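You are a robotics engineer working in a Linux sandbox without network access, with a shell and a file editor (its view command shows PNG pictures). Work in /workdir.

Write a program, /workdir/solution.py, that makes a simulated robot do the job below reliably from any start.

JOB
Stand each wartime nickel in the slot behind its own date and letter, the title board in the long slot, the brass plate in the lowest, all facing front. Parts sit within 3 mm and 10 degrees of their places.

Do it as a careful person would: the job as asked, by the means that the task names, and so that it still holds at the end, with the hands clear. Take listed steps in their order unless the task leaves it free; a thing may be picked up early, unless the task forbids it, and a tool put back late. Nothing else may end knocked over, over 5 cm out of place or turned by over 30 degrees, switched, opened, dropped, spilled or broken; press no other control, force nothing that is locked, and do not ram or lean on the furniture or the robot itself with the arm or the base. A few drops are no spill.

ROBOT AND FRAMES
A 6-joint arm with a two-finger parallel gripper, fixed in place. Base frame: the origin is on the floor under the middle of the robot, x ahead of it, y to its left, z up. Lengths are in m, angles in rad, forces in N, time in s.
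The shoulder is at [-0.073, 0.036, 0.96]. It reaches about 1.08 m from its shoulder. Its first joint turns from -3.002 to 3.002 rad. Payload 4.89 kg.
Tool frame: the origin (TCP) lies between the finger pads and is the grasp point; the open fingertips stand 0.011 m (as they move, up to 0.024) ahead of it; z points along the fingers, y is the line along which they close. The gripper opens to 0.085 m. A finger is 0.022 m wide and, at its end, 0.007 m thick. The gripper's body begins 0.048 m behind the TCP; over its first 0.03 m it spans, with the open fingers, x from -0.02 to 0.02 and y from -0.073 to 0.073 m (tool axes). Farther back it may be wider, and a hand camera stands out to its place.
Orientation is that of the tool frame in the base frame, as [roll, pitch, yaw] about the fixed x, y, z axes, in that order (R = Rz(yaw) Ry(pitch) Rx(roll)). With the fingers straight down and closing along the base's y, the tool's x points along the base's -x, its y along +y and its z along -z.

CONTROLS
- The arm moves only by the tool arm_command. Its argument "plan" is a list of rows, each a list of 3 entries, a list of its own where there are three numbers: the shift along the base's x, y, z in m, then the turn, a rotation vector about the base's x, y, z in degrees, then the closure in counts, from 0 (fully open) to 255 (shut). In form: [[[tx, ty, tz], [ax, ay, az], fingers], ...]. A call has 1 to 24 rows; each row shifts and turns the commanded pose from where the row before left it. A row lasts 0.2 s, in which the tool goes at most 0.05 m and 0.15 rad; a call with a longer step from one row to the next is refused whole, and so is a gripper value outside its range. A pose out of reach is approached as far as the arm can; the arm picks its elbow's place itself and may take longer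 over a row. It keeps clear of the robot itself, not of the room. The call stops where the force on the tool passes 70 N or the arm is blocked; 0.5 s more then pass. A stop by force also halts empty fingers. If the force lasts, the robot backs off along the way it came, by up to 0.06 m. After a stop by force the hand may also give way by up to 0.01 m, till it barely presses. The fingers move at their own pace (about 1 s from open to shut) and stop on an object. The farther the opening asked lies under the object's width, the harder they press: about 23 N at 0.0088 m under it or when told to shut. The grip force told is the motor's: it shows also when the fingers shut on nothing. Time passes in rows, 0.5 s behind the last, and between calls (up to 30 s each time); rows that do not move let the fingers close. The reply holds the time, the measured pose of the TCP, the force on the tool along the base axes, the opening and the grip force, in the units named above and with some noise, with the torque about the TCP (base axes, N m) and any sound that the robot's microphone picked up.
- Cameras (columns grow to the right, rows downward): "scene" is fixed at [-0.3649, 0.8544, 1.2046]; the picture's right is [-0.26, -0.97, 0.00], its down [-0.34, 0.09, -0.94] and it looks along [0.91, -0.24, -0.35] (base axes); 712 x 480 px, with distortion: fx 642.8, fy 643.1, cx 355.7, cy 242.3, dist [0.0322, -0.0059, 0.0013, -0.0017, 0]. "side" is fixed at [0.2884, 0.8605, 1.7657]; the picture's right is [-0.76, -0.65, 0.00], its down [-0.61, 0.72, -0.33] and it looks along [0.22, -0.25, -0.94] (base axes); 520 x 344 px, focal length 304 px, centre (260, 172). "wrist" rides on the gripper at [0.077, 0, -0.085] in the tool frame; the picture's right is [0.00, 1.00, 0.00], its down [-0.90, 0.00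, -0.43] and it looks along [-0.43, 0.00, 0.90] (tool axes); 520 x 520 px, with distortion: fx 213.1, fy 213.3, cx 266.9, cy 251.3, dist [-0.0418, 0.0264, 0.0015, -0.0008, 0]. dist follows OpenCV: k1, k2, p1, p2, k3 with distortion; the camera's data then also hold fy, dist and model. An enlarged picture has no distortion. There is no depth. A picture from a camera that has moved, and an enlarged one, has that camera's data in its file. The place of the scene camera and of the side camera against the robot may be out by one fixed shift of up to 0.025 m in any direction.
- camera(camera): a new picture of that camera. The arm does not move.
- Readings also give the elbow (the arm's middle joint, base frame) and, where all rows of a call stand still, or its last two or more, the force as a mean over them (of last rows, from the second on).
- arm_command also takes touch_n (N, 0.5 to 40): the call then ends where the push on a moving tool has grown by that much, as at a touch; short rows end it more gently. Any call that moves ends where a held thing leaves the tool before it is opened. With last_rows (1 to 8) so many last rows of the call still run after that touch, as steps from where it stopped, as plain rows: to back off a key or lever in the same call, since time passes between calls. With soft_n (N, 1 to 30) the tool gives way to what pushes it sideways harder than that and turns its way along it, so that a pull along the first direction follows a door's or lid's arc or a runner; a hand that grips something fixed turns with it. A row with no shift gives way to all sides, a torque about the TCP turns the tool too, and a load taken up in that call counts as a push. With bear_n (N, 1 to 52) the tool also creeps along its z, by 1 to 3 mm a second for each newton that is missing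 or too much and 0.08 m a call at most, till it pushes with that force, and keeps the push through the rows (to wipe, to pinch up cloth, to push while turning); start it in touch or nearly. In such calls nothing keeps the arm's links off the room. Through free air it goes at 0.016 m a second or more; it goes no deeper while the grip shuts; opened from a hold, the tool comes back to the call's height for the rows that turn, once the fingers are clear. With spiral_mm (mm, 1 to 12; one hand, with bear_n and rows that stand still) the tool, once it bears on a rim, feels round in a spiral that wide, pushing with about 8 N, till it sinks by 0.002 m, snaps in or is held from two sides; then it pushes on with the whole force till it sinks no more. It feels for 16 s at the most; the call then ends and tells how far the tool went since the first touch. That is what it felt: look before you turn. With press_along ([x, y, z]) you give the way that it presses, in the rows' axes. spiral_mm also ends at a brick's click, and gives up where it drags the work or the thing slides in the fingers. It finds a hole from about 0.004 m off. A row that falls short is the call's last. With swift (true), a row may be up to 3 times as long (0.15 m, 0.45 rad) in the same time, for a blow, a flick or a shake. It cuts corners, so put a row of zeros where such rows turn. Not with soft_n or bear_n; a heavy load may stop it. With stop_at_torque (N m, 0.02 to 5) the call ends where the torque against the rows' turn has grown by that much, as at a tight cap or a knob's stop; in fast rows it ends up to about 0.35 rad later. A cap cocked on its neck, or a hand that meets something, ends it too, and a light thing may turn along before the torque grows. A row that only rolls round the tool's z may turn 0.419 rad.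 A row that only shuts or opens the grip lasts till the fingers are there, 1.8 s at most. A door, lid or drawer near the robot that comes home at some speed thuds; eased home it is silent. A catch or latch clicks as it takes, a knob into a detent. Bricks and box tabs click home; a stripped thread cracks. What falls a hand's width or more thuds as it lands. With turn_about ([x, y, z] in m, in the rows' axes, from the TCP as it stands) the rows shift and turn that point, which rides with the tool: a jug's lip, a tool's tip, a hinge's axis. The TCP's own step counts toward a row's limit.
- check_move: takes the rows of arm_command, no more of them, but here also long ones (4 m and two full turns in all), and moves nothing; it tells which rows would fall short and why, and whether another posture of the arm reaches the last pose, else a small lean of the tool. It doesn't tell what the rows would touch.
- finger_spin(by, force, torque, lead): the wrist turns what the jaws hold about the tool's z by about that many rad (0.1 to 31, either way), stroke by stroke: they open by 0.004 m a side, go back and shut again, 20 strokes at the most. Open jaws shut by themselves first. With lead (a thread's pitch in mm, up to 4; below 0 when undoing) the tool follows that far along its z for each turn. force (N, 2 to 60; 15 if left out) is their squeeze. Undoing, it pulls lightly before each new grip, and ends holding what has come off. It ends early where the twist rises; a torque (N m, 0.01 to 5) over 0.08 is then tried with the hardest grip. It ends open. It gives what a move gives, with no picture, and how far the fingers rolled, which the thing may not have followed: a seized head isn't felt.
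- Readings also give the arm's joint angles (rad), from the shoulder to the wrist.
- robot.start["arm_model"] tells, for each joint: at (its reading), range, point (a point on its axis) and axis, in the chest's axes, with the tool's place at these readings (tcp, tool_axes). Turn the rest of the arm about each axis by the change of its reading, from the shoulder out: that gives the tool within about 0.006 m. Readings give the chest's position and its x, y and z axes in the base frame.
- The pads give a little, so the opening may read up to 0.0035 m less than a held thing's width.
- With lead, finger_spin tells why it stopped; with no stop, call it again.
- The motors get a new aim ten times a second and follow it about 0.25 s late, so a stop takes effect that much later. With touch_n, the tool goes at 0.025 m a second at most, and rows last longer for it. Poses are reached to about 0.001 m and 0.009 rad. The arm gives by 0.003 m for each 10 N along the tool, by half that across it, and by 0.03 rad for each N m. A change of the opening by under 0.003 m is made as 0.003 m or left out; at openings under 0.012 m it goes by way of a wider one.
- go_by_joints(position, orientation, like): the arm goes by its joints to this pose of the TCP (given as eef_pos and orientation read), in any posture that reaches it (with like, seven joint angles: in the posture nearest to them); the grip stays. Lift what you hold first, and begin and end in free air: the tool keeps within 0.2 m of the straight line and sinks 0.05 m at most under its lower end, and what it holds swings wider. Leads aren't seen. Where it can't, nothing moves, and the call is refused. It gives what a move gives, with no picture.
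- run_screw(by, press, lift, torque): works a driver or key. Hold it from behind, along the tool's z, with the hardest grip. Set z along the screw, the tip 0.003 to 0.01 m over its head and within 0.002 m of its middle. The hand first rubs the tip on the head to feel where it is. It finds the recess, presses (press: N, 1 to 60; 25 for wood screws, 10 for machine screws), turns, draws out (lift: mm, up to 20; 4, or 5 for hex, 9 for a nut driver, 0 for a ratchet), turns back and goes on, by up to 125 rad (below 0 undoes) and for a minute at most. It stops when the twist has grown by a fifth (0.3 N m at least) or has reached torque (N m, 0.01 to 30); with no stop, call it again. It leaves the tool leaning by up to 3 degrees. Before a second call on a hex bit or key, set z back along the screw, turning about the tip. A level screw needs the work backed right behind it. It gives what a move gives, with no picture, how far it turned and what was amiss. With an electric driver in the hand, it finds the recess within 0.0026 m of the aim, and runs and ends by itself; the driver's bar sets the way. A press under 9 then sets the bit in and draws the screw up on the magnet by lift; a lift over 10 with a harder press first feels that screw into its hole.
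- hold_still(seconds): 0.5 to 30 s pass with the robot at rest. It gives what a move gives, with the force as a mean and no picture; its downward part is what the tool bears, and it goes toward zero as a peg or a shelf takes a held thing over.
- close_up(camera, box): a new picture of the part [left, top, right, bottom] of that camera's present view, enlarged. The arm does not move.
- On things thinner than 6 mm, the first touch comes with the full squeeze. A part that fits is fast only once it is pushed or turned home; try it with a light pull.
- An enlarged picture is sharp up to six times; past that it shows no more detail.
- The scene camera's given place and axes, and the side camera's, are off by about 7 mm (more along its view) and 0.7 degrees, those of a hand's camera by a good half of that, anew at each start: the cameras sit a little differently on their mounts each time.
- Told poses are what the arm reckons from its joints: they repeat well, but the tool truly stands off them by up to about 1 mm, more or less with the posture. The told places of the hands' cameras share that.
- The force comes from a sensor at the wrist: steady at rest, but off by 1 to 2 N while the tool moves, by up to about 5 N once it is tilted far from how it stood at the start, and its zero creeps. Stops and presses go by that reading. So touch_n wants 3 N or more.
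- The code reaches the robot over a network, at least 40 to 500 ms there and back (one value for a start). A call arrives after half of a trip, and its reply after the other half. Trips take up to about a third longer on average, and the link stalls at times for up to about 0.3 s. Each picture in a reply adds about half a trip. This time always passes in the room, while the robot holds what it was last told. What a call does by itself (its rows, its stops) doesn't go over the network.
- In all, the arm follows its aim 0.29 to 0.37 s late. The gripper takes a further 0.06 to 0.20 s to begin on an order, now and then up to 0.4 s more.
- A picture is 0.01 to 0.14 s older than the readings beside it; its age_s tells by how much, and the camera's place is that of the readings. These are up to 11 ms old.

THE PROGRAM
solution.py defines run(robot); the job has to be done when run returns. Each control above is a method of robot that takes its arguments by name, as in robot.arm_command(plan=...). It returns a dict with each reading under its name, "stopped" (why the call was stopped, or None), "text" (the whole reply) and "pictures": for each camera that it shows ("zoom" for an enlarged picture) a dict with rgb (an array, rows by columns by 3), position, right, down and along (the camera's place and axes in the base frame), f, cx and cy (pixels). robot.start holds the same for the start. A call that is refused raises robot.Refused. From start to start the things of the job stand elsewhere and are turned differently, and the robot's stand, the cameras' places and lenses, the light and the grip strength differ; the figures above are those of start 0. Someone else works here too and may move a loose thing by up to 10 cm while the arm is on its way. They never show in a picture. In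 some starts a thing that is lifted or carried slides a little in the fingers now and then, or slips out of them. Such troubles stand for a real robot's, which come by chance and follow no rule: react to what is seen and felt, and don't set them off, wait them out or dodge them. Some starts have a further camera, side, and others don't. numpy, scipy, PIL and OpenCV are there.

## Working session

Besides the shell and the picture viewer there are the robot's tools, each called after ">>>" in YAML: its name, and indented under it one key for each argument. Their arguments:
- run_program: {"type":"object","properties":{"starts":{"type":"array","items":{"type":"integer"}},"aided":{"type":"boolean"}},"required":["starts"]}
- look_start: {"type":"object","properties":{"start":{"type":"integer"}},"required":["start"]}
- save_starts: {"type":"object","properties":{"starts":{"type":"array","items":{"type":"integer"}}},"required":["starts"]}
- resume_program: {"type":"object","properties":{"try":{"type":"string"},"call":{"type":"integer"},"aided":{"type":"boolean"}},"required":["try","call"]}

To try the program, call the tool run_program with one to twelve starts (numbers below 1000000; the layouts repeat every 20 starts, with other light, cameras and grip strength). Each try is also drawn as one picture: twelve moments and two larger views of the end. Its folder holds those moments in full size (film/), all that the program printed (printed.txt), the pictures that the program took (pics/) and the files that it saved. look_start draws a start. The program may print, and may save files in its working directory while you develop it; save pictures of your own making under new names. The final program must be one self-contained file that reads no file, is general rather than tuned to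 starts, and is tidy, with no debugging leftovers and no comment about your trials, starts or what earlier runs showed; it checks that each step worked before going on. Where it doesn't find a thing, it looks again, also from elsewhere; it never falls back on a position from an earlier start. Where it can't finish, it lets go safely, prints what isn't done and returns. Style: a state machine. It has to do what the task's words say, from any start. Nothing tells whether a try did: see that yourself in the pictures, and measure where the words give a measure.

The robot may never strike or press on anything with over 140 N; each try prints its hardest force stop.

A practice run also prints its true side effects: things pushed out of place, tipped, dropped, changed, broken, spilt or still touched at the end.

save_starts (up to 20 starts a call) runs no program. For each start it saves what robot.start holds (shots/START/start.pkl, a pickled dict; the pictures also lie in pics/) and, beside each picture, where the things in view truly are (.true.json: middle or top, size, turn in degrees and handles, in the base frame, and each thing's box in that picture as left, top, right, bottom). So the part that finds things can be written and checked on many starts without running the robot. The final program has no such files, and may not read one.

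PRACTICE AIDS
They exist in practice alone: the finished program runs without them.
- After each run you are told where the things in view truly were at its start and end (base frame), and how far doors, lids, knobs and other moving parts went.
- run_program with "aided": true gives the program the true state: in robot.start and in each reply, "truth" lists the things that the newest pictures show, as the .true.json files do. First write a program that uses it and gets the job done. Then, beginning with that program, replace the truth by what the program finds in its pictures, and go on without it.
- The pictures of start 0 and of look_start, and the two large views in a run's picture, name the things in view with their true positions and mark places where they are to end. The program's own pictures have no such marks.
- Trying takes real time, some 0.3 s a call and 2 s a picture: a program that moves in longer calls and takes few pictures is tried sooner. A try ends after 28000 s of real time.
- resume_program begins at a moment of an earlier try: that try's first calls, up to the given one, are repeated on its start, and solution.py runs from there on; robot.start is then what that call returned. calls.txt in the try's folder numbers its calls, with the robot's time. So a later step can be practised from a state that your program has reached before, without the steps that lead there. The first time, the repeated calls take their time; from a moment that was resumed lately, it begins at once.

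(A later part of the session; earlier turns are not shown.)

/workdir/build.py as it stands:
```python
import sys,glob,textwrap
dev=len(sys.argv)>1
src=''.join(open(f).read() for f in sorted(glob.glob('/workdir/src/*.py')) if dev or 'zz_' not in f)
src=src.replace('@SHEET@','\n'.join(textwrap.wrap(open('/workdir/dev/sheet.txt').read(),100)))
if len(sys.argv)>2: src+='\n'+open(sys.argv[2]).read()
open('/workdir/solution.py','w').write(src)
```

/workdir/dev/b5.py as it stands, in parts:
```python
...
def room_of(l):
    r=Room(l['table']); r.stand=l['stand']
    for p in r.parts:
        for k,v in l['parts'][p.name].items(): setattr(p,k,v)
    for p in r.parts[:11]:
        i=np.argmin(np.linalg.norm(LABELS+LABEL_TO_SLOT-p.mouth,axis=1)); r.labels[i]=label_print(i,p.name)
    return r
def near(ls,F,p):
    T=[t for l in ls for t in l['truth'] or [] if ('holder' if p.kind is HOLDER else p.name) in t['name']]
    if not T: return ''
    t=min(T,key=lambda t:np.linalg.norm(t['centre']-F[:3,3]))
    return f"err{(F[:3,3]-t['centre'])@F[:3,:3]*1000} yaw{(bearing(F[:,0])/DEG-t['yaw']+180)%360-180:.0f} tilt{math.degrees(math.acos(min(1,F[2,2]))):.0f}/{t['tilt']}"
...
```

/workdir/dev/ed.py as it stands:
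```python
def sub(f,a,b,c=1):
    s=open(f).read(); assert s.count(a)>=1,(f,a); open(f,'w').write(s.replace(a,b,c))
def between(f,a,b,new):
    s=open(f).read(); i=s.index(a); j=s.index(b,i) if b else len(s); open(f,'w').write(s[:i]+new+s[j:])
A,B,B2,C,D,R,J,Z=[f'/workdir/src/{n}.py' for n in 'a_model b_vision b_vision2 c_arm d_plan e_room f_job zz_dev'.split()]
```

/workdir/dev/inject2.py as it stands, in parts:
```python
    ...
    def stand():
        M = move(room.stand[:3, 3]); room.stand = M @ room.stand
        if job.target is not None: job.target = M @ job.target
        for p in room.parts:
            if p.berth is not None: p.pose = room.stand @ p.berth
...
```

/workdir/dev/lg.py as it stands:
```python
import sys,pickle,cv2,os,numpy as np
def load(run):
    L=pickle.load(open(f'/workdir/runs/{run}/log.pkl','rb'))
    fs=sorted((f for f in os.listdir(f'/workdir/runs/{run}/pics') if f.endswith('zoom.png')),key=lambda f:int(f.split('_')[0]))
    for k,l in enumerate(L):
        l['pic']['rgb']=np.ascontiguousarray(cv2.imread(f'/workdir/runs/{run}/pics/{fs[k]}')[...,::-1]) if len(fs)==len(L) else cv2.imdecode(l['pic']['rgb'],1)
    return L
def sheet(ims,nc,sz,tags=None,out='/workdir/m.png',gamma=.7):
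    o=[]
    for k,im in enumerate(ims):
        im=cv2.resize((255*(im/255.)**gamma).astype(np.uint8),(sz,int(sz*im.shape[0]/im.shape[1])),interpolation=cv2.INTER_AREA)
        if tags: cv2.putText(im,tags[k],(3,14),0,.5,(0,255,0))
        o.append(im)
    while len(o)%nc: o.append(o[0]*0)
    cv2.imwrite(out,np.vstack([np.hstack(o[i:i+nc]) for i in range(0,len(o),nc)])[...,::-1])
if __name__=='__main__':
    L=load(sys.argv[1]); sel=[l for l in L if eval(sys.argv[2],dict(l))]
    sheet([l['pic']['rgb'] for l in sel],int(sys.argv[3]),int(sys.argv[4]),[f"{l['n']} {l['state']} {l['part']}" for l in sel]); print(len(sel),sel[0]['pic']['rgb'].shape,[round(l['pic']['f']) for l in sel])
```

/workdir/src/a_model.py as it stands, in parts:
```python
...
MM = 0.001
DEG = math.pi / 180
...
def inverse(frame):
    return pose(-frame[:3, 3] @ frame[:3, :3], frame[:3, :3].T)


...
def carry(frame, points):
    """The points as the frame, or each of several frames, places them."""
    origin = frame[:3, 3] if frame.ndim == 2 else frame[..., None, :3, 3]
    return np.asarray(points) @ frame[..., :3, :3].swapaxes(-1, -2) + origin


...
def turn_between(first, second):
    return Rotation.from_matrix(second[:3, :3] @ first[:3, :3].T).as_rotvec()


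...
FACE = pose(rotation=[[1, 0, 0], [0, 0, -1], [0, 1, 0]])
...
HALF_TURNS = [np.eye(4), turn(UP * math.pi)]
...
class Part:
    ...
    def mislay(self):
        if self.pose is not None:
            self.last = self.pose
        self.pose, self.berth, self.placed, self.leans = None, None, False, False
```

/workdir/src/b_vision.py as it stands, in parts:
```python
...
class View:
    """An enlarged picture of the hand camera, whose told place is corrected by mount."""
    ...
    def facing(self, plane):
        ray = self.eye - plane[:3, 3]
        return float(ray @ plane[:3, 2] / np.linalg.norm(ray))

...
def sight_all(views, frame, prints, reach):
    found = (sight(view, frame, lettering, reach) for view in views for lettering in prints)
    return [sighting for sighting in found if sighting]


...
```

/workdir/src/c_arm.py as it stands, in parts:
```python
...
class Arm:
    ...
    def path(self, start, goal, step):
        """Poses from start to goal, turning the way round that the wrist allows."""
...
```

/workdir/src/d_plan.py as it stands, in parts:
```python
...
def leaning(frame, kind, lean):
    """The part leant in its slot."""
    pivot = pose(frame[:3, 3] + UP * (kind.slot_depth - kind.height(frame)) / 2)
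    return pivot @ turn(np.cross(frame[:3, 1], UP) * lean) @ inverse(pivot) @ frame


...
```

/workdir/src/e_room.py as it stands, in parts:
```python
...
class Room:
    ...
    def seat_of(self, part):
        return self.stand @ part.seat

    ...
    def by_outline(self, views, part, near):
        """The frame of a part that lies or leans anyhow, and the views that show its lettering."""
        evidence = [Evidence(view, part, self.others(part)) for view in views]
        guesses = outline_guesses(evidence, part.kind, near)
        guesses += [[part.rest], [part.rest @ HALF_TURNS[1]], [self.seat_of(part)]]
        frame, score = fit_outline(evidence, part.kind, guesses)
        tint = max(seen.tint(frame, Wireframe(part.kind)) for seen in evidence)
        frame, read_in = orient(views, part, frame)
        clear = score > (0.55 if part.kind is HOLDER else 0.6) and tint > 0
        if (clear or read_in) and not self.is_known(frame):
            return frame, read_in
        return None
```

```bash
cd /workdir && cat > dev/t8.py <<'E'
import sys; sys.path[:0]=['/workdir','/workdir/dev']
from b5 import *
for run,ns in (('018_start60',(406,415)),('018_start64',(412,423))):
    L=load(run)
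    ls=[l for l in L if l['state']=='verify' and ns[0]<=l['n']<=ns[1]+3]
    for l in ls:
        r=room_of(l); p=r.named[l['part']]; v=View(l['pic'],l['mount'])
        T=[t for t in l['truth'] or [] if 'title' in t['name']]
        if p.berth is None: print(l['n'],'no berth'); continue
        F=r.stand@p.berth
        print(run,l['n'],'berth',np.round(p.berth[:3,:3],1).ravel(),p.berth[:3,3]*1000,'read',p.read,[(carry(inverse(r.stand),t['centre'])*1000,t['yaw'],t['tilt']) for t in T])
        for lean in (0,-8,8,-12,12):
            out=[]
            for flip in HALF_TURNS:
              for spin in p.kind.spins:
                G=leaning(F,p.kind,lean*DEG)@spin@flip
                out.append(f"{v.facing(G@FACE):.2f}:"+",".join(f"{s.score:.2f}" for s in sight_all([v],G,p.prints,8*MM)))
            print('   ',lean,out)
E
OMP_NUM_THREADS=1 python3 dev/t8.py; grep -n "def leaning" -A6 src/*.py
```

```text
018_start60 406 berth [-0. -0.  1.  0. -1.  0.  1. -0.  0.] [  0.   86.1 131. ] read True [(array([ -0.3,  81.1, 131.9]), -139.0, 90)]
    0 ['0.12:', '0.12:', '-0.12:', '-0.12:']
    -8 ['0.29:', '0.29:', '-0.29:', '-0.29:']
    8 ['-0.06:', '-0.06:', '0.06:', '0.06:']
    -12 ['0.37:', '0.37:', '-0.37:', '-0.37:']
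    12 ['-0.15:', '-0.15:', '0.15:', '0.15:']
018_start60 408 berth [-0. -0.  1.  0. -1.  0.  1. -0.  0.] [  0.   86.1 131. ] read True [(array([ -0.3,  81.1, 131.9]), -139.0, 90)]
    0 ['-0.50:', '-0.50:', '0.50:', '0.50:']
    -8 ['-0.34:', '-0.34:', '0.34:', '0.34:']
    8 ['-0.64:', '-0.64:', '0.64:', '0.64:']
    -12 ['-0.26:', '-0.26:', '0.26:', '0.26:']
    12 ['-0.71:', '-0.71:', '0.71:', '0.71:']
018_start60 410 berth [-0. -0.  1.  0. -1.  0.  1. -0.  0.] [  0.   86.1 131. ] read True [(array([ -0.3,  80.7, 132. ]), -139.0, 90)]
    0 ['-0.04:', '-0.04:', '0.04:', '0.04:']
    -8 ['0.12:', '0.12:', '-0.12:', '-0.12:']
    8 ['-0.20:', '-0.20:', '0.20:', '0.20:']
    -12 ['0.21:', '0.21:', '-0.21:', '-0.21:']
    12 ['-0.28:', '-0.28:', '0.28:', '0.28:']
018_start60 413 berth [-0. -0.  1.  0. -1.  0.  1. -0.  0.] [  0.   86.1 131. ] read True [(array([  0.2,  81.3, 131.7]), -139.0, 90)]
    0 ['0.14:', '0.14:', '-0.14:', '-0.14:']
    -8 ['0.30:', '0.30:', '-0.30:', '-0.30:']
    8 ['-0.01:', '-0.01:', '0.01:', '0.01:']
    -12 ['0.37:', '0.37:', '-0.37:', '-0.37:']
    12 ['-0.09:', '-0.09:', '0.09:', '0.09:']
018_start60 415 berth [-0. -0.  1.  0. -1.  0.  1. -0.  0.] [  0.   86.1 131. ] read True [(array([  0.2,  81.3, 131.7]), -139.0, 90)]
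    0 ['-0.48:', '-0.48:', '0.48:', '0.48:']
    -8 ['-0.33:', '-0.33:', '0.33:', '0.33:']
    8 ['-0.63:', '-0.63:', '0.63:', '0.63:']
    -12 ['-0.24:', '-0.24:', '0.24:', '0.24:']
    12 ['-0.69:', '-0.69:', '0.69:', '0.69:']
018_start64 412 berth [-0.  0.  1.  0. -1. -0.  1. -0. -0.] [ -0.   86.1 131. ] read True [(array([ -0.5,  81.4, 131.8]), -142.0, 90)]
    0 ['0.30:', '0.30:', '-0.30:', '-0.30:']
    -8 ['0.46:', '0.46:', '-0.46:', '-0.46:']
    8 ['0.13:', '0.13:', '-0.13:', '-0.13:']
    -12 ['0.54:', '0.54:', '-0.54:', '-0.54:']
    12 ['0.04:', '0.04:', '-0.04:', '-0.04:']
018_start64 415 berth [-0.  0.  1.  0. -1. -0.  1. -0. -0.] [ -0.   86.1 131. ] read True [(array([ -0.5,  81.4, 131.8]), -142.0, 90)]
    0 ['-0.50:', '-0.50:', '0.50:', '0.50:']
    -8 ['-0.34:', '-0.34:', '0.34:', '0.34:']
    8 ['-0.64:', '-0.64:', '0.64:', '0.64:']
    -12 ['-0.25:', '-0.25:', '0.25:', '0.25:']
    12 ['-0.70:', '-0.70:', '0.70:', '0.70:']
018_start64 417 berth [-0.  0.  1.  0. -1. -0.  1. -0. -0.] [ -0.   86.1 131. ] read True [(array([ -1.2,  81.2, 132. ]), -142.0, 90)]
    0 ['0.15:', '0.15:', '-0.15:', '-0.15:']
    -8 ['0.30:', '0.30:', '-0.30:', '-0.30:']
    8 ['-0.01:', '-0.01:', '0.01:', '0.01:']
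    -12 ['0.38:', '0.38:', '-0.38:', '-0.38:']
    12 ['-0.09:', '-0.09:', '0.09:', '0.09:']
018_start64 419 berth [-0.  0.  1.  0. -1. -0.  1. -0. -0.] [ -0.   86.1 131. ] read True [(array([ -1.2,  81.2, 132. ]), -142.0, 90)]
    0 ['-0.50:', '-0.50:', '0.50:', '0.50:']
    -8 ['-0.34:', '-0.34:', '0.34:', '0.34:']
    8 ['-0.64:', '-0.64:', '0.64:', '0.64:']
    -12 ['-0.25:', '-0.25:', '0.25:', '0.25:']
    12 ['-0.70:', '-0.70:', '0.70:', '0.70:']
018_start64 421 berth [-0.  0.  1.  0. -1. -0.  1. -0. -0.] [ -0.   86.1 131. ] read True [(array([ -1.1,  81.5, 132. ]), -142.0, 90)]
    0 ['0.27:', '0.27:', '-0.27:', '-0.27:']
    -8 ['0.42:', '0.42:', '-0.42:', '-0.42:']
    8 ['0.12:', '0.12:', '-0.12:', '-0.12:']
    -12 ['0.48:', '0.48:', '-0.48:', '-0.48:']
    12 ['0.04:', '0.04:', '-0.04:', '-0.04:']
018_start64 423 berth [-0.  0.  1.  0. -1. -0.  1. -0. -0.] [ -0.   86.1 131. ] read True [(array([ -1.1,  81.5, 132. ]), -142.0, 90)]
    0 ['-0.50:', '-0.50:', '0.50:', '0.50:']
    -8 ['-0.34:', '-0.34:', '0.34:', '0.34:']
    8 ['-0.64:', '-0.64:', '0.64:', '0.64:']
    -12 ['-0.25:', '-0.25:', '0.25:', '0.25:']
    12 ['-0.70:', '-0.70:', '0.70:', '0.70:']
src/d_plan.py:85:def leaning(frame, kind, lean):
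src/d_plan.py-86-    """The part leant in its slot."""
src/d_plan.py-87-    pivot = pose(frame[:3, 3] + UP * (kind.slot_depth - kind.height(frame)) / 2)
src/d_plan.py-88-    return pivot @ turn(np.cross(frame[:3, 1], UP) * lean) @ inverse(pivot) @ frame
src/d_plan.py-89-
src/d_plan.py-90-
src/d_plan.py-91-class Planner:
```

```bash
cd /workdir && python3 - <<'E'
import sys; sys.path[:0]=['dev']
from ed import *
sub(R,"guesses += [[part.rest], [part.rest @ HALF_TURNS[1]], [self.seat_of(part)]]",
      "guesses += [[frame] for frame in (part.last, part.rest, part.rest @ HALF_TURNS[1],\n                                          self.seat_of(part))]")
E
python3 build.py dev && cat > dev/t9.py <<'E'
import sys; sys.path[:0]=['/workdir','/workdir/dev']
from b5 import *
for run,ns in (('018_start60',(406,410)),('018_start64',(412,417)),('018_start64',(419,423))):
    L=load(run)
    ls=[l for l in L if l['state']=='verify' and ns[0]<=l['n']<=ns[1]]
    l=ls[0]; r=room_of(l); p=r.named[l['part']]; V=[View(m['pic'],m['mount']) for m in ls]
    p.mislay()
    f=r.by_outline(V,p,p.last[:3,3])
    print(run,[m['n'] for m in ls],f and (len(f[1]),near(ls,f[0],p),turn_between(p.last,f[0])/DEG))
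E
OMP_NUM_THREADS=1 python3 dev/t9.py;  OMP_NUM_THREADS=1 timeout 500 python3 dev/b5.py "state=='search' and part[0]=='t'" 018_start60 018_start64 018_start70; grep -n "" runs/018_start60/dev.txt | sed -n '/verify title/,$p' | head -30 | cut -c1-200
```

```text
   [outline 0.57 tint [0.4 0.7 0.5]] 018_start60 [406, 408, 410] None
   [outline 0.47 tint [0.3 0.5 0.1]] 018_start64 [412, 415, 417] (4, 'err[-0.1 -1.4 -1.7] yaw-0 tilt90/90', array([ 1.9, -2.4, -0.3]))
   [outline 0.47 tint [ 0.6 -0.1  0.7]] 018_start64 [419, 421, 423] None
   [outline 0.77 tint [0.2 0.7 1.  1. ]] 8_start60 327 search title board (0, 'err[-0.8 -0.4 -1.7] yaw0 tilt79/80')
   [outline 1.00 tint [1. 1. 1. 1.]] 8_start60 335 search title board (0, 'err[-0.3  0.1 -2. ] yaw-0 tilt79/80')
   [outline 0.35 tint [ 0.7  0.4 -0.3  0.7]] 8_start60 418 search title board None
   [outline 0.42 tint [-1.  -1.  -0.9 -1. ]] 8_start60 426 search title board None
   [outline 0.27 tint [ 0.5  0.9 -0.1 -0. ]] 8_start60 435 search title board None
   [outline 0.45 tint [ 0.8  1.   0.8 -0.5]] 8_start60 444 search title board None
   [outline 0.51 tint [0.8 0.8 0.4 0.2]] 8_start60 452 search title board None
   [outline 0.45 tint [-0.9 -0.9 -0.9 -1. ]] 8_start60 462 search title board None
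   [outline 0.28 tint [-0.1  0.4  0.6  0.4]] 8_start60 470 search title board None
   [outline 0.56 tint [0.2 0.8 0.8 0.7]] 8_start60 478 search title board None
   [outline 0.44 tint [-0.8  0.6  0.7  0.4]] 8_start60 487 search title board (5, 'err[ 2.2 -0.5 -2.6] yaw-1 tilt98/97')
   [outline 0.85 tint [ 0.9 -0.2  0.6  0.8]] 8_start60 495 search title board (9, 'err[ 1.7  0.2 -2.8] yaw-1 tilt97/97')
   [outline 0.91 tint [0.7 0.5 0.6 0.9]] 8_start60 1245 search title board (10, 'err[ 0.9 -0.3 -3.1] yaw-1 tilt90/90')
   [outline 0.89 tint [0.5 0.9 0.3 0.7]] 8_start60 1259 search title board (10, 'err[ 0.9 -0.4 -3. ] yaw-0 tilt83/83')
   [outline 0.92 tint [0.3 0.9 0.3 0.4]] 8_start60 1275 search title board (9, 'err[ 1.1 -0.2 -3.2] yaw-0 tilt85/85')
   [outline 0.92 tint [0.4 0.9 0.1 0.7]] 8_start60 1291 search title board (10, 'err[ 1.2 -0.5 -2.3] yaw-0 tilt85/85')
   [outline 0.77 tint [0.2 0.8 1.  1. ]] 8_start64 328 search title board (0, 'err[-0.7  1.  -1.6] yaw0 tilt68/69')
   [outline 0.87 tint [0.9 1.  0.9 0.9]] 8_start64 360 search title board (0, 'err[-1.   0.5 -1.4] yaw0 tilt68/69')
   [outline 0.42 tint [ 0.1  0.3 -0.1  0.4]] 8_start64 425 search title board (3, 'err[ 0.5 -1.1 -1.2] yaw0 tilt90/90')
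   [outline 0.39 tint [-1.  -0.9 -0.9 -1. ]] 8_start64 433 search title board None
   [outline 0.39 tint [-1.  -1.  -0.9 -0.8]] 8_start64 442 search title board None
   [outline 0.30 tint [ 0.6  0.5 -0.7 -0.1]] 8_start64 451 search title board None
   [outline 0.44 tint [-1.  -1.  -0.9 -1. ]] 8_start64 459 search title board None
   [outline 0.40 tint [0.6 0.3 0.5 0.3]] 8_start64 468 search title board None
   [outline 0.38 tint [ 0.3 -0.3 -1.  -0.9]] 8_start64 476 search title board None
   [outline 0.36 tint [-0.9 -1.  -1.  -1. ]] 8_start64 484 search title board None
   [outline 0.39 tint [ 0.9 -1.  -0.7 -1. ]] 8_start64 492 search title board None
   [outline 0.53 tint [0.8 0.5 0.8 0.6]] 8_start64 501 search title board None
   [outline 0.27 tint [-0.3 -0.7 -0.5 -0.7]] 8_start64 509 search title board None
   [outline 0.18 tint [-0.5 -0.5 -0.3 -0. ]] 8_start64 517 search title board None
   [outline 0.22 tint [-1.  -1.  -0.7 -0.8]] 8_start64 528 search title board None
   [outline 0.19 tint [-0.  -0.3  0.2 -0.1]] 8_start64 537 search title board None
   [outline 0.41 tint [-0.9  0.9  0.9  0.6]] 8_start64 546 search title board None
   [outline 0.51 tint [0.7 0.7 0.6 0.6]] 8_start64 556 search title board None
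   [outline 0.61 tint [0.6 0.6 0.5 0.3]] 8_start64 564 search title board (0, 'err[499.6   3.3  27.7] yaw-55 tilt96/87')
   [outline 0.61 tint [0.7 0.8 0.7 0.2]] 8_start64 580 search title board (0, 'err[548.9  90.6  33. ] yaw-51 tilt109/87')
   [outline 0.45 tint [-1.  -1.  -0.9 -1. ]] 8_start64 590 search title board None
   [outline 0.45 tint [ 0.4 -0.5  0.7  0.7]] 8_start64 599 search title board None
   [outline 0.68 tint [0.7 0.8 0.8 0.3]] 8_start64 608 search title board (0, 'err[549.6  78.7  41.6] yaw-51 tilt110/87')
   [outline 0.66 tint [0.8 0.8 0.7 0.5]] 8_start64 624 search title board (0, 'err[557.2 102.1  39.1] yaw-50 tilt109/87')
   [outline 0.60 tint [0.8 0.7 0.8 0.4]] 8_start64 639 search title board (0, 'err[563.1 189.4  22.1] yaw-49 tilt108/87')
   [outline 0.47 tint [-1.  -1.  -0.9 -1. ]] 8_start64 647 search title board None
   [outline 0.46 tint [ 0.7 -0.6  0.8  0.7]] 8_start64 656 search title board None
   [outline 0.66 tint [0.7 0.8 0.8 0.4]] 8_start64 665 search title board (0, 'err[578.2 124.4  46.7] yaw-49 tilt108/87')
   [outline 0.67 tint [0.8 0.8 0.8 0.5]] 8_start64 675 search title board (0, 'err[567.5 169.3  44.8] yaw-47 tilt113/87')
   [outline 0.70 tint [0.8 0.8 0.8 0.4]] 8_start64 689 search title board (0, 'err[597.  131.2  34.1] yaw-48 tilt118/87')
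   [outline 0.65 tint [0.8 0.8 0.8 0.2]] 8_start64 697 search title board (0, 'err[594.1 139.7  36.9] yaw-48 tilt116/87')
   [outline 0.70 tint [0.8 0.8 0.8 0.5]] 8_start64 707 search title board (0, 'err[597.8 126.2  42.2] yaw-48 tilt114/87')
   [outline 0.70 tint [0.8 0.8 0.8 0.5]] 8_start64 715 search title board (0, 'err[600.  119.2  30.7] yaw-50 tilt114/87')
8_start70 355 search title board (5, 'err[-0.3 -0.3 -1.2] yaw-0 tilt0/0')
   [outline 1.00 tint [1.  1.  0.8 1. ]] 8_start70 378 search title board (0, 'err[-0.2 -0.6 -0.4] yaw-0 tilt99/99')
   [outline 1.04 tint [0.9 1.  1.  1. ]] 8_start70 386 search title board (0, 'err[-0.3 -0.6 -0.6] yaw-0 tilt99/99')
   [outline 0.30 tint [ 0.7  0.8  0.8 -0.3]] 8_start70 546 search title board None
   [outline 0.36 tint [-0.2 -1.  -0.8 -1. ]] 8_start70 554 search title board None
   [outline 0.29 tint [ 0.3 -0.  -0.2  0.1]] 8_start70 564 search title board None
   [outline 0.23 tint [-0.1  0.   0.2 -0.8]] 8_start70 573 search title board None
   [outline 0.38 tint [-0.9 -0.9 -0.8 -1. ]] 8_start70 582 search title board None
   [outline 0.19 tint [-0.5 -0.3 -0.5 -0.2]] 8_start70 590 search title board None
   [outline 0.26 tint [0.4 0.2 0.1 0.1]] 8_start70 598 search title board None
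   [outline 0.22 tint [ 0.  -0.3 -0.4 -0.7]] 8_start70 606 search title board None
   [outline 0.39 tint [-0.2 -0.3 -0.6  0. ]] 8_start70 615 search title board None
   [outline 0.36 tint [-1.  -0.7 -0.2 -1. ]] 8_start70 624 search title board None
   [outline 0.34 tint [-0.4 -0.3  0.3  0.1]] 8_start70 633 search title board None
   [outline 0.47 tint [0.6 0.2 0.7 0.6]] 8_start70 641 search title board None
   [outline 0.15 tint [-0.1 -0.3 -0.  -0.1]] 8_start70 650 search title board None
   [outline 0.23 tint [-0.3 -1.  -0.7 -0.2]] 8_start70 658 search title board None
   [outline 0.15 tint [-0.3 -0.5 -0.4 -0.9]] 8_start70 668 search title board None
   [outline 0.12 tint [-0.3 -0.1 -0.  -0.2]] 8_start70 676 search title board None
   [outline 0.19 tint [-0.2 -0.6 -0.6  0.4]] 8_start70 686 search title board None
   [outline 0.20 tint [-0.9  0.5  0.  -1. ]] 8_start70 695 search title board None
   [outline 0.24 tint [ 0.5 -0.7 -0.1 -0.7]] 8_start70 706 search title board None
   [outline 0.27 tint [-0.2 -0.3  0.  -0.3]] 8_start70 714 search title board None
   [outline 0.50 tint [0.1 0.6 0.1 0.4]] 8_start70 722 search title board None
   [outline 0.22 tint [ 0.2 -0.  -0.7  0.2]] 8_start70 731 search title board None
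   [outline 0.33 tint [-0.7 -1.  -1.  -0.7]] 8_start70 740 search title board None
   [outline 0.22 tint [-0.7 -0.3 -0.9  0.7]] 8_start70 749 search title board None
   [outline 0.62 tint [0.8 0.8 0.8 0.2]] 8_start70 758 search title board (0, 'err[ -76.7  523.2 -901.7] yaw64 tilt107/90')
   [outline 0.62 tint [0.7 0.8 0.8 0.3]] 8_start70 779 search title board (0, 'err[ -94.3  602.9 -872. ] yaw67 tilt104/90')
   [outline 0.54 tint [0.6 0.6 0.4 0.4]] 8_start70 801 search title board None
   [outline 0.37 tint [-1.  -0.9 -0.7 -1. ]] 8_start70 810 search title board None
   [outline 0.54 tint [0.8 0.8 0.8 0.3]] 8_start70 820 search title board None
   [outline 0.40 tint [0.5 0.3 0.5 0.6]] 8_start70 828 search title board None
   [outline 0.28 tint [-0.7 -0.8 -0.9 -0.8]] 8_start70 836 search title board None
   [outline 0.44 tint [0.4 0.5 0.2 0.2]] 8_start70 844 search title board None
   [outline 0.29 tint [-0.5 -0.8  0.  -1. ]] 8_start70 852 search title board None
   [outline 0.46 tint [0.6 0.8 0.2 0.3]] 8_start70 860 search title board None
   [outline 0.59 tint [0.8 0.8 0.9 0.8]] 8_start70 869 search title board None
   [outline 0.39 tint [-0.8 -0.9 -0.8 -1. ]] 8_start70 877 search title board None
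   [outline 0.49 tint [0.5 0.3 0.8 0.6]] 8_start70 885 search title board None
   [outline 0.20 tint [ 0.7 -0.6  0.   0. ]] 8_start70 893 search title board None
   [outline 0.41 tint [0.3 0.5 0.7 0.4]] 8_start70 901 search title board None
   [outline 0.20 tint [ 0.  -0.3  0.  -0.2]] 8_start70 909 search title board None
   [outline 0.14 tint [0.6 0.  0.  0. ]] 8_start70 918 search title board None
   [outline 0.38 tint [0.9 0.6 0.9 0.8]] 8_start70 927 search title board None
   [outline 0.36 tint [-0.3 -0.3 -0.   0.2]] 8_start70 937 search title board None
   [outline 0.33 tint [0.5 0.1 0.5 0.4]] 8_start70 945 search title board None
   [outline 0.14 tint [-0.2 -0.1 -0.1 -0.2]] 8_start70 953 search title board None
   [outline 0.17 tint [0.3 0.5 0.2 0. ]] 8_start70 964 search title board None
   [outline 0.16 tint [-0.2 -0.9 -0.3  0. ]] 8_start70 973 search title board None
   [outline 0.32 tint [-0.5 -1.  -0.4 -0.7]] 8_start70 981 search title board None
   [outline 0.36 tint [0.9 0.7 0.7 0.6]] 8_start70 990 search title board None
   [outline 0.31 tint [-0.5 -0.4  0.3 -0.2]] 8_start70 1000 search title board None
   [outline 0.67 tint [0.8 0.8 0.7 0.4]] 8_start70 1009 search title board (0, 'err[ -51.6  616.7 -877.4] yaw71 tilt103/90')
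114:[404-415 t945 c0.7] verify title board 
115:[415-415 t945 c0.0] choose title board title board
116:    outline 0.35 [592.7 731.3 907.5]
117:    outline 0.42 [775.3 531.6 797.6]
118:    outline 0.25 [585.4 728.5 859.6]
119:    outline 0.33 [583.8 734.4 884. ]
120:    outline 0.51 [1032.5  436.9  786.7]
121:    outline 0.45 [794.5 547.  780.5]
122:    outline 0.29 [587.4 724.7 876.7]
123:    outline 0.56 [1052.7  435.6  770.3]
124:    outline 0.44 [383.5 797.2 787.9]
125:    outline 0.85 [383.6 796.7 786.3]
126:    noted title board placed=False seen9 at[385.3 796.2 787.1] up0.99 err[ 1.7  0.1 -2.8] yaw-0.6 tilt97/97
127:[415-501 t1148 c24.3] search title board 
128:[501-503 t1154 c0.1] sight_part brass plate err[1.7 1.2 0.2] yaw-0.8 tilt0/0
129:[503-508 t1172 c0.1] take brass plate E cost=0.0 z=[ 0.   0.4 -0.9] tilt=22 spare=33 w=0.0699
130:[509-511 t1178 c0.2] sight_slot brass plate  err[0.3 0.8 0.5] yaw-0.8 tilt0/0 [512.7 671.2 760.5] -51.82
131:   TEXT 512 heard: thud
132:    INJECT drop brass plate insert [  0.2 -60.2 179.8]
133:[511-512 t1180 c0.0] insert brass plate 
134:[512-512 t1180 c0.0] lose brass plate 
135:[512-512 t1180 c0.0] choose brass plate brass plate
136:    outline 0.37 [454.1 627.6 785.2]
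137:    outline 0.55 [364.1 919.  772. ]
138:    outline 0.56 [365.4 921.  773.7]
139:    outline 0.43 [513.5 694.3 821.4]
140:    outline 0.48 [519.3 695.8 819.8]
141:    outline 0.52 [364.3 919.9 773. ]
142:    outline 0.47 [453.7 619.3 773.3]
143:    outline 0.41 [520.9 699.1 817.7]
```

```bash
cd /workdir && cat src/d_plan.py src/c_arm.py
```

```text
# ---------------------------------------------------------------- planning a grasp

STEEPEST = 61 * DEG
HOVER = 12 * MM
REGRASP_COST = 8
TILTS = np.arange(-6, 7) * 7.5 * DEG


class Grasp:
    """A way to hold a part: the tool's pose in the part's frame and the openings used.

    slack is the room left between part and fingers on the way in, and give a shift of the
    hand that is allowed for where the fingertips go right down to what the part lies on.
    """

    def __init__(self, tip, width, by_faces, cost, slack, give=np.zeros(3)):
        self.width, self.by_faces, self.cost, self.give = width, by_faces, cost, give
        self.force = 12 if cost < 6 else 7
        self.tool = tip @ pose([0, 0, -fingertip(width)])
        self.wide, self.narrow = width + slack * MM, width + 6.3 * MM
        self.tight = self.narrow > FULL_OPENING

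    def points(self, opening):
        """The hand in the part's frame: open, shut, and open on its way in."""
        points = hand_points(opening)
        return carry(self.tool, np.vstack([points, hand_points(self.width)[::3],
                                           points[::2] - [0, 0, 20 * MM]])) + self.give

    def ways_in(self, frame):
        """The tool's poses from beside the part to where the fingers shut.

        Where they barely span a lying part, one finger pushes it along while the other swings
        down past its far edge.
        """
        goal = frame @ self.tool
        if not self.tight:
            return [goal]
        across = goal[:3, 1] * (1 if goal[2, 1] > 0 else -1)
        axis = np.cross(across, frame[:3, 1] * np.sign(frame[2, 1]))
        hinge = pose(frame[:3, 3] - across * self.width / 2)
        return [shifted(hinge @ turn(axis * roll * DEG) @ inverse(hinge) @ goal, across * push * MM)
                for push, roll in zip((-5, *np.linspace(2, 8, 10)), (9, *np.linspace(9, 0, 10)))]


def from_above(point, yaw, tilt, overlap):
    """The fingertips' pose when they overlap a top edge at that point by so much."""
    return tool_pose(point - UP * overlap / 2, yaw, tilt) @ pose([0, 0, overlap / 2])


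def grasps_of(kind):
    """All the grasps of a kind of part, whichever of its edges is uppermost."""
    for spin, roll in itertools.product(QUARTER_TURNS, HALF_TURNS):
        width, thickness, height = (np.abs(spin[:3, :3]) @ kind.size).round(4)
        top, overlap = UP * height / 2, 7 * MM if kind is PLATE else kind.overlap
        for tilt, share in itertools.product(TILTS, (0, -0.15, 0.15, -0.3, 0.3)):
            tip = from_above(top + [share * width, 0, 0], 0, [0, tilt, 0], overlap)
            cost = 4 * (kind is PLATE) + 2 * abs(share)
            yield Grasp(spin @ tip @ roll, thickness, True, cost, 10)
        for tilt in TILTS[1:-1] if width < FULL_OPENING - 10 * MM else []:
            tip = from_above(top, math.pi / 2, [tilt, 0, 0], kind.overlap)
            yield Grasp(spin @ tip @ roll, width, False, 4 * (kind is not PLATE), 14)
        # A part that lies is pinched by its edges with one corner of the fingertips.
        shares = [] if width > FULL_OPENING else [0] if kind is TITLE else [0.2, 0.38]
        tilts = np.array([30, 37.5, 45, 52.5, 60, 75, 90]) * DEG
        for tilt, side, share, under in itertools.product(tilts, (-1, 1), shares, (0, 4 * MM)):
            corner = [0, side * (thickness / 2 + under), share * height]
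            tip = tool_pose(corner, math.pi / 2, [side * tilt, 0, 0])
            yield Grasp(spin @ tip @ pose([-side * HALF_FINGER, 0, 0]) @ roll, width, False,
                        (6 if under else 8) + 4 * share, 20 if kind is TITLE else 14,
                        carry(spin, [0, 0 if under else -side * 3 * MM, 0]))


def pinches_of(kind):
    """Shallow grasps of the top edge, opened wide enough for a part that leans."""
    for tilt, yaw in itertools.product(TILTS, (0, math.pi)):
        tip = from_above(UP * kind.size[2] / 2, yaw, [0, tilt, 0], 10 * MM)
        yield Grasp(tip, kind.size[1], True, 0, 28)


def is_upright(frame):
    return abs(frame[2, 1]) < 0.05


def leaning(frame, kind, lean):
    """The part leant in its slot."""
    pivot = pose(frame[:3, 3] + UP * (kind.slot_depth - kind.height(frame)) / 2)
    return pivot @ turn(np.cross(frame[:3, 1], UP) * lean) @ inverse(pivot) @ frame


class Planner:
    """Chooses among some grasps of one kind of part."""

    def __init__(self, arm, kind, grasps):
        self.arm, self.kind = arm, kind
        body = [(np.eye(4), kind.size)]
        self.grasps = [g for g in grasps
                       if clearances(carry(g.tool, hand_points(g.wide)), body) > 3 * MM]
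        self.tools = np.array([g.tool for g in self.grasps])
        self.by_faces = np.array([g.by_faces for g in self.grasps])
        self.cost = np.array([g.cost for g in self.grasps])
        self.taking = np.array([g.points(g.wide) for g in self.grasps], np.float32)
        self.leaving = np.array([g.points(g.narrow) for g in self.grasps], np.float32)

    def reach(self, frame):
        """For each grasp the cost of the arm's posture, and the part's frame leant to suit it."""
        arm, kind = self.arm, self.kind
        leans = np.array([0, -0.5, 0.5, -1, 1] if is_upright(frame) else [0]) * kind.lean
        frames = np.array([leaning(frame, kind, lean) for lean in leans])
        tools = frames[:, None] @ self.tools
        spare = np.min([arm.spare(tools), arm.spare(tools @ pose([0, 0, -kind.overlap - 8 * MM])),
                        arm.spare(shifted(tools, UP * (kind.slot_depth + HOVER))),
                        arm.spare(shifted(tools, UP * 55 * MM)) + 9 * MM], axis=0)
        tilt = np.arccos(np.clip(-tools[..., 2, 2], -1, 1))
        cost = (np.abs(leans[:, None]) / (0.6 * DEG) + np.maximum(14 * MM - spare, 0) / (4 * MM)
                + tilt / (30 * DEG) + np.maximum(tilt - 45 * DEG, 0) / (10 * DEG)
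                + np.maximum(np.abs(arm.posture(tools)[2]) - 2.8, 0) * 10)
        cost[(spare < LEAST_SPARE) | (tilt > STEEPEST)] = np.inf
        cost[1:, ~self.by_faces] = np.inf
        return cost.min(axis=0), frames[cost.argmin(axis=0)]

    def stance(self, frame, obstacles, taking, among=True):
        """For each grasp the cost of taking or leaving the part at that frame."""
        cost, frames = self.reach(frame)
        cost[~(np.isfinite(cost) & among)] = np.inf
        open_ones = np.flatnonzero(np.isfinite(cost))
        tools = frames[open_ones] @ self.tools[open_ones]
        points = carry(frames[open_ones].astype(np.float32),
                       (self.taking if taking else self.leaving)[open_ones])
        room = np.minimum(clearances(points, obstacles),
                          clearances(self.arm.links(tools), obstacles, LINK_RADIUS))
        cost[open_ones] += np.where(room > 1 * MM, (ROOMY - room) / (1.5 * MM), np.inf)
        if not taking:
            pads = tools[:, :3, 3] + 10 * MM * tools[:, :3, 2] - frame[:3, 3]
            cost[open_ones] += np.abs(pads @ np.cross(frame[:3, 1], UP)) * 4 / self.kind.size[0]
        return cost

    def first_move(self, take, targets, obstacles):
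        """The cheapest way to targets[0], where need be with new grasps at the other targets.

        take is the cost of each grasp at the start. Gives the whole cost, the first grasp and
        the number of the first target.
        """
        among = np.isfinite(take) | (len(targets) > 1)
        leave = np.array([self.stance(target, obstacles, False, among) for target in targets])
        left = np.r_[0, np.full(len(targets) - 1, np.inf)]
        if len(targets) > 1:
            retake = np.array([self.stance(target, obstacles, True) for target in targets[1:]])
            for _ in range(3):
                onward = (leave + left[:, None]).min(axis=0) + self.cost
                left[1:] = REGRASP_COST + (retake + onward).min(axis=1)
        total = take + self.cost + leave + left[:, None]
        target, grasp = np.unravel_index(total.argmin(), total.shape)
        return total.min(), self.grasps[grasp], target

    def leant(self, frame, grasp):
        return self.reach(frame)[1][self.grasps.index(grasp)]


# ---------------------------------------------------------------- the arm

FULL_OPENING = 85.3 * MM
HALF_FINGER = 11 * MM
LINK_RADIUS = 50 * MM
ROLL_LIMIT = 2.98
LEAST_SPARE = 3 * MM
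ROOMY = 5 * MM
GIVE = 0.56 * MM    # how far the commanded pose runs ahead of the tool for each newton borne
DOWNWARD = pose(rotation=np.diag([1.0, -1.0, -1.0]))
CAMERA = pose([0.077, 0, -0.085], [[0, -0.9036, -0.4283], [1, 0, 0], [0, -0.4283, 0.9036]])


class Slipped(Exception):
    """The held part has left the fingers."""


def tool_pose(position, yaw, tilt=(0, 0, 0)):
    """Fingers down with the camera toward yaw, then tipped by the rotation vector tilt."""
    return pose(position) @ turn(tilt) @ turn(UP * yaw) @ DOWNWARD


def yaw_and_tilt(tool):
    axis = np.cross(-UP, tool[:3, 2])
    sine = np.linalg.norm(axis)
    tilt = axis / max(sine, 1e-9) * math.atan2(sine, -tool[2, 2])
    return bearing(turn(-tilt)[:3, :3] @ tool[:3, 0]), tilt


def fingertip(opening):
    """How far the fingertips stand ahead of the TCP at that opening."""
    return math.sqrt(0.0575 ** 2 - (opening / 2 - 0.0057) ** 2) - 0.033


@functools.cache
def hand_points(opening):
    """Points on the outside of the hand, in the tool frame."""
    tip, half = fingertip(opening) / MM, opening / 2 / MM
    outer = [(11, half + 6.5, tip), (11, half + 12.5, tip - 7), (11, half + 12.5, tip - 39),
             (14, half + 28, tip - 44), (14, half + 32.5, tip - 51),
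             (14, 62 + 0.16 * half, -65 - 0.5 * half)]
    pad = [(11, half, tip), (11, half, tip - 37.5)]
    links = [(20, half + 12, tip - 44), (20, 20, -80), (37.5, 20, -100)]
    palm = [(20, 15, -48), (20, 0, -48), (37.5, 0, -100)]
    lines = ((outer, (2, 6, 3, 2, 5)), (pad, (7,)), (links, (5, 3)), (palm, (2, 6)))
    sections = np.vstack([np.linspace(start, end, count, endpoint=False) for line, counts in lines
                          for start, end, count in zip(line, line[1:], counts)])
    points = [sections * [x, y, 1] for x in np.linspace(-1, 1, 5) for y in (-1, 1)]
    points += [lattice([32, 26, 32], 3) + [82, 0, -98], lattice([24, 36, 40], 3) + [-42, 0, -100]]
    return np.vstack(points) * MM


def clearances(points, boxes, radius=0.0):
    """How far each set of balls keeps outside the boxes (frame, size), up to ROOMY."""
    flat = np.ascontiguousarray(points.reshape(-1, 3).T, np.float32)
    low, high = flat.min(axis=1, initial=9), flat.max(axis=1, initial=-9)
    least = np.full(flat.shape[1], ROOMY, np.float32)
    for frame, size in boxes:
        half = size / 2 + radius
        extent = np.abs(frame[:3, :3]) @ half + ROOMY
        if (frame[:3, 3] > low - extent).all() and (frame[:3, 3] < high + extent).all():
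            near = np.flatnonzero(flat[2] < np.float32(frame[2, 3] + extent[2]))
            back = inverse(frame).astype(np.float32)
            local = back[:3, :3] @ flat.take(near, axis=1) + back[:3, 3:]
            beyond = (np.abs(local) - np.float32(half)[:, None]).max(axis=0)
            least[near] = np.minimum(least[near], beyond)
    return least.reshape(points.shape[:-1]).min(axis=-1)


class Arm:
    """Moves the tool in rows and keeps track of the commanded and the measured pose."""

    def __init__(self, robot):
        self.robot = robot
        model = robot.start["arm_model"]
        points, axes = np.array(model["point"]), np.array(model["axis"])
        self.base = np.array(robot.start["chest position"]) + points[0]
        self.length = sum(np.linalg.norm(np.cross(b - a, axes[1]))
                          for a, b in ((points[1], points[3]), (points[3], points[4])))
        self.offset = (points[6] - points[0]) @ axes[1]
        self.wrist = abs((points[6] - points[5]) @ axes[5])
        self.hand = (model["tcp"] - points[5]) @ axes[6]
        self.closure = 0
        self.held_width = None
        self.unloaded = 0.0
        self.read(robot.start)
        self.aim = self.tool

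    def read(self, reply):
        self.tool = pose(reply["eef_pos"],
                         Rotation.from_euler("xyz", reply["orientation"]).as_matrix())
        self.opening = reply["grip_width"]
        self.load = reply["force"][2] - self.unloaded
        self.stopped = reply.get("stopped")
        if self.held_width is not None and self.opening < self.held_width - 1.5 * MM:
            self.held_width, self.aim = None, self.tool
            raise Slipped

    def wrist_at(self, tools):
        """The wrist's centre, the first joint's angle, its heading and the wrist link's way."""
        fingers = tools[..., :3, 2]
        centre = tools[..., :3, 3] - self.hand * fingers
        x, y = centre[..., 0] - self.base[0], centre[..., 1] - self.base[1]
        swing = np.arctan2(y, x) - np.arcsin(np.minimum(1, self.offset / np.hypot(x, y)))
        radial = np.stack([np.cos(swing), np.sin(swing), 0 * swing], axis=-1)
        link = UP * (fingers * radial).sum(axis=-1, keepdims=True) - radial * fingers[..., 2:]
        return centre, swing, radial, link / (np.linalg.norm(link, axis=-1, keepdims=True) + 1e-9)

    def posture(self, tools):
        """The reach to spare, the first joint's angle and the last joint's at each tool pose."""
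        centre, swing, radial, link = self.wrist_at(tools)
        joint = centre - self.wrist * link - self.base
        spare = self.length - np.hypot((joint * radial).sum(axis=-1), joint[..., 2])
        across, along = ((link * tools[..., :3, axis]).sum(axis=-1) for axis in (1, 0))
        return spare, swing, np.arctan2(across, -along)

    def spare(self, tools):
        """The reach to spare at each tool pose; below zero where the arm cannot take it."""
        spare, _, roll = self.posture(tools)
        return np.where((np.abs(roll) < ROLL_LIMIT) & (spare < 0.5), spare, -1.0)

    def links(self, tools):
        """Points along the middle of the hand's body, the wrist and the forearm's end."""
        centre, _, radial, link = self.wrist_at(tools)
        joint = centre - self.wrist * link
        forearm = joint - self.offset * np.cross(UP, radial)
        chain = [tools[..., :3, 3] - 0.135 * tools[..., :3, 2], centre, joint, forearm,
                 0.7 * forearm + 0.3 * self.base]
        return np.concatenate([np.linspace(start, end, 4, axis=-2)
                               for start, end in zip(chain, chain[1:])], axis=-2)

    def outward(self, point):
        return heading(bearing(point - self.base))

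    def drawn_in(self, tool, spare=LEAST_SPARE):
        """The pose, moved toward the robot as far as it takes to reach it."""
        for _ in range(20):
            lack = spare - self.posture(tool)[0]
            if lack < 0.1 * MM:
                break
            tool = shifted(tool, -lack * self.outward(tool[:3, 3]))
        return tool

    def path(self, start, goal, step):
        """Poses from start to goal, turning the way round that the wrist allows."""
        (yaw, tilt), (goal_yaw, goal_tilt) = yaw_and_tilt(start), yaw_and_tilt(goal)
        (_, swing, roll), (_, goal_swing, goal_roll) = self.posture(start), self.posture(goal)
        sweep = goal_yaw - yaw
        sweep += math.tau * round((goal_swing - swing - goal_roll + roll - sweep) / math.tau)
        count = math.ceil(max(distance(start, goal) / step, 1,
                              (abs(sweep) + np.linalg.norm(goal_tilt - tilt)) / 0.135))
        return [tool_pose(start[:3, 3] + (goal - start)[:3, 3] * share,
                          yaw + sweep * share, tilt + (goal_tilt - tilt) * share)
                for share in np.arange(1, count + 1) / count]

    def move(self, *goals, step=0.04, rest=2, touch=None):
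        """Goes through the goals and rests for some rows. Tells whether it got there."""
        poses = [self.aim]
        for start, goal in zip((self.aim, *goals), goals):
            for tool in map(self.drawn_in, self.path(start, goal, step)):
                poses += self.path(poses[-1], tool, 0.048)
        poses += [poses[-1]] * rest
        options = {"touch_n": touch} if touch else {}
        for first in range(0, len(poses) - 1, 24):
            stretch = poses[first:first + 25]
            rows = [[(b - a)[:3, 3].tolist(), np.degrees(turn_between(a, b)).tolist(), self.closure]
                    for a, b in zip(stretch, stretch[1:])]
            self.read(self.robot.arm_command(plan=rows, **options))
            self.aim = stretch[-1]
            if (self.stopped or distance(self.aim, self.tool) > 6 * MM
                    or angle_between(self.aim, self.tool) > 3 * DEG):
                self.aim = self.tool
                return False
        if rest and (distance(self.aim, self.tool) > 2 * MM
                     or angle_between(self.aim, self.tool) > 1 * DEG):
            self.aim = self.tool
        return True

    def tare(self):
        """Takes the present force reading, with the tool in free air, for no load."""
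        self.unloaded, self.load = self.unloaded + self.load, 0.0

    def press(self, force, soft=True):
        """Presses straight down with that force; if soft, it gives way to the sides."""
        rows = [[[0, 0, 0], [0, 0, 0], self.closure]] * 12
        options = {"soft_n": 1} if soft else {}
        for _ in range(3):
            self.read(self.robot.arm_command(plan=rows, bear_n=max(force + self.unloaded, 1),
                                             press_along=[0, 0, -1], **options))
            self.aim = shifted(self.tool, -UP * GIVE * max(self.load, 0))
            if self.load > 0.65 * force:
                break

    def set_opening(self, opening):
        self.held_width = None
        self.closure = int(np.clip(round(255 * (1 - opening / FULL_OPENING)), 0, 255))

    def open(self, opening):
        self.set_opening(opening)
        self.move(rest=3)

    def grip(self, width):
        """Shuts the fingers. Tells whether they hold something of that width."""
        self.open(width - 12 * MM)
        if abs(self.opening - width) < 2.5 * MM:
            self.held_width = self.opening
        return self.held_width is not None

    def settle(self, goal, point):
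        """Trims the commanded pose until this point of the tool stands where the goal puts it."""
        for _ in range(4):
            error = carry(goal, point) - carry(self.tool, point)
            if np.linalg.norm(error[:2]) < 0.35 * MM and abs(error[2]) < 0.8 * MM:
                break
            if not self.move(shifted(self.aim, np.clip(0.85 * error, -2 * MM, 2 * MM)), rest=1):
                break


class Eye:
    """The hand camera: where to hold it, and its pictures."""

    def __init__(self, arm):
        self.arm = arm
        self.mount = np.zeros(6)
        picture = arm.robot.start["pictures"]["wrist"]
        self.focal, self.centre = picture["f"], np.array([picture["cx"], picture["cy"]])
        self.width = picture["rgb"].shape[0]

    def pixels(self, tool, points):
        local = carry(inverse(nudged(tool @ CAMERA, self.mount)), points)
        return self.centre + self.focal * local[:, :2] / np.maximum(local[:, 2:], 1 * MM)

    def look(self, points):
        """A picture enlarged around the points."""
        pixels = np.clip(self.pixels(self.arm.tool, points), 0, self.width)
        side = np.clip(1.06 * np.ptp(pixels, axis=0).max() + 6, self.width / 6, self.width)
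        low = np.clip((pixels.min(0) + pixels.max(0) - side) / 2, 0, self.width - side)
        box = [int(value) for value in (*low, *(low + side))]
        reply = self.arm.robot.close_up(camera="wrist", box=box)
        return View(reply["pictures"]["zoom"], self.mount)

    def vantage(self, place, points, like):
        """A tool pose near like in its turn, the camera near place and the points in clear view."""
        tilt = np.cross(self.arm.outward(place), UP)
        turns = [like] + [tool_pose(place, yaw * DEG, tilt * lean * DEG)
                          for yaw in range(0, 360, 20) for lean in (0, 15, 30)]
        best, least = self.arm.aim, math.inf
        for tool in turns:
            wanted = pose(place - tool[:3, :3] @ CAMERA[:3, 3], tool[:3, :3])
            tool = self.arm.drawn_in(wanted, 10 * MM)
            pixels = self.pixels(tool, points)
            hidden = np.maximum(np.maximum([20, 20] - pixels, pixels - [500, 268]), 0).max()
            cost = hidden / 10 + distance(tool, wanted) / 0.02 + angle_between(tool, like)
            if self.arm.spare(tool) > 0 and cost < least:
                best, least = tool, cost
        return best
```

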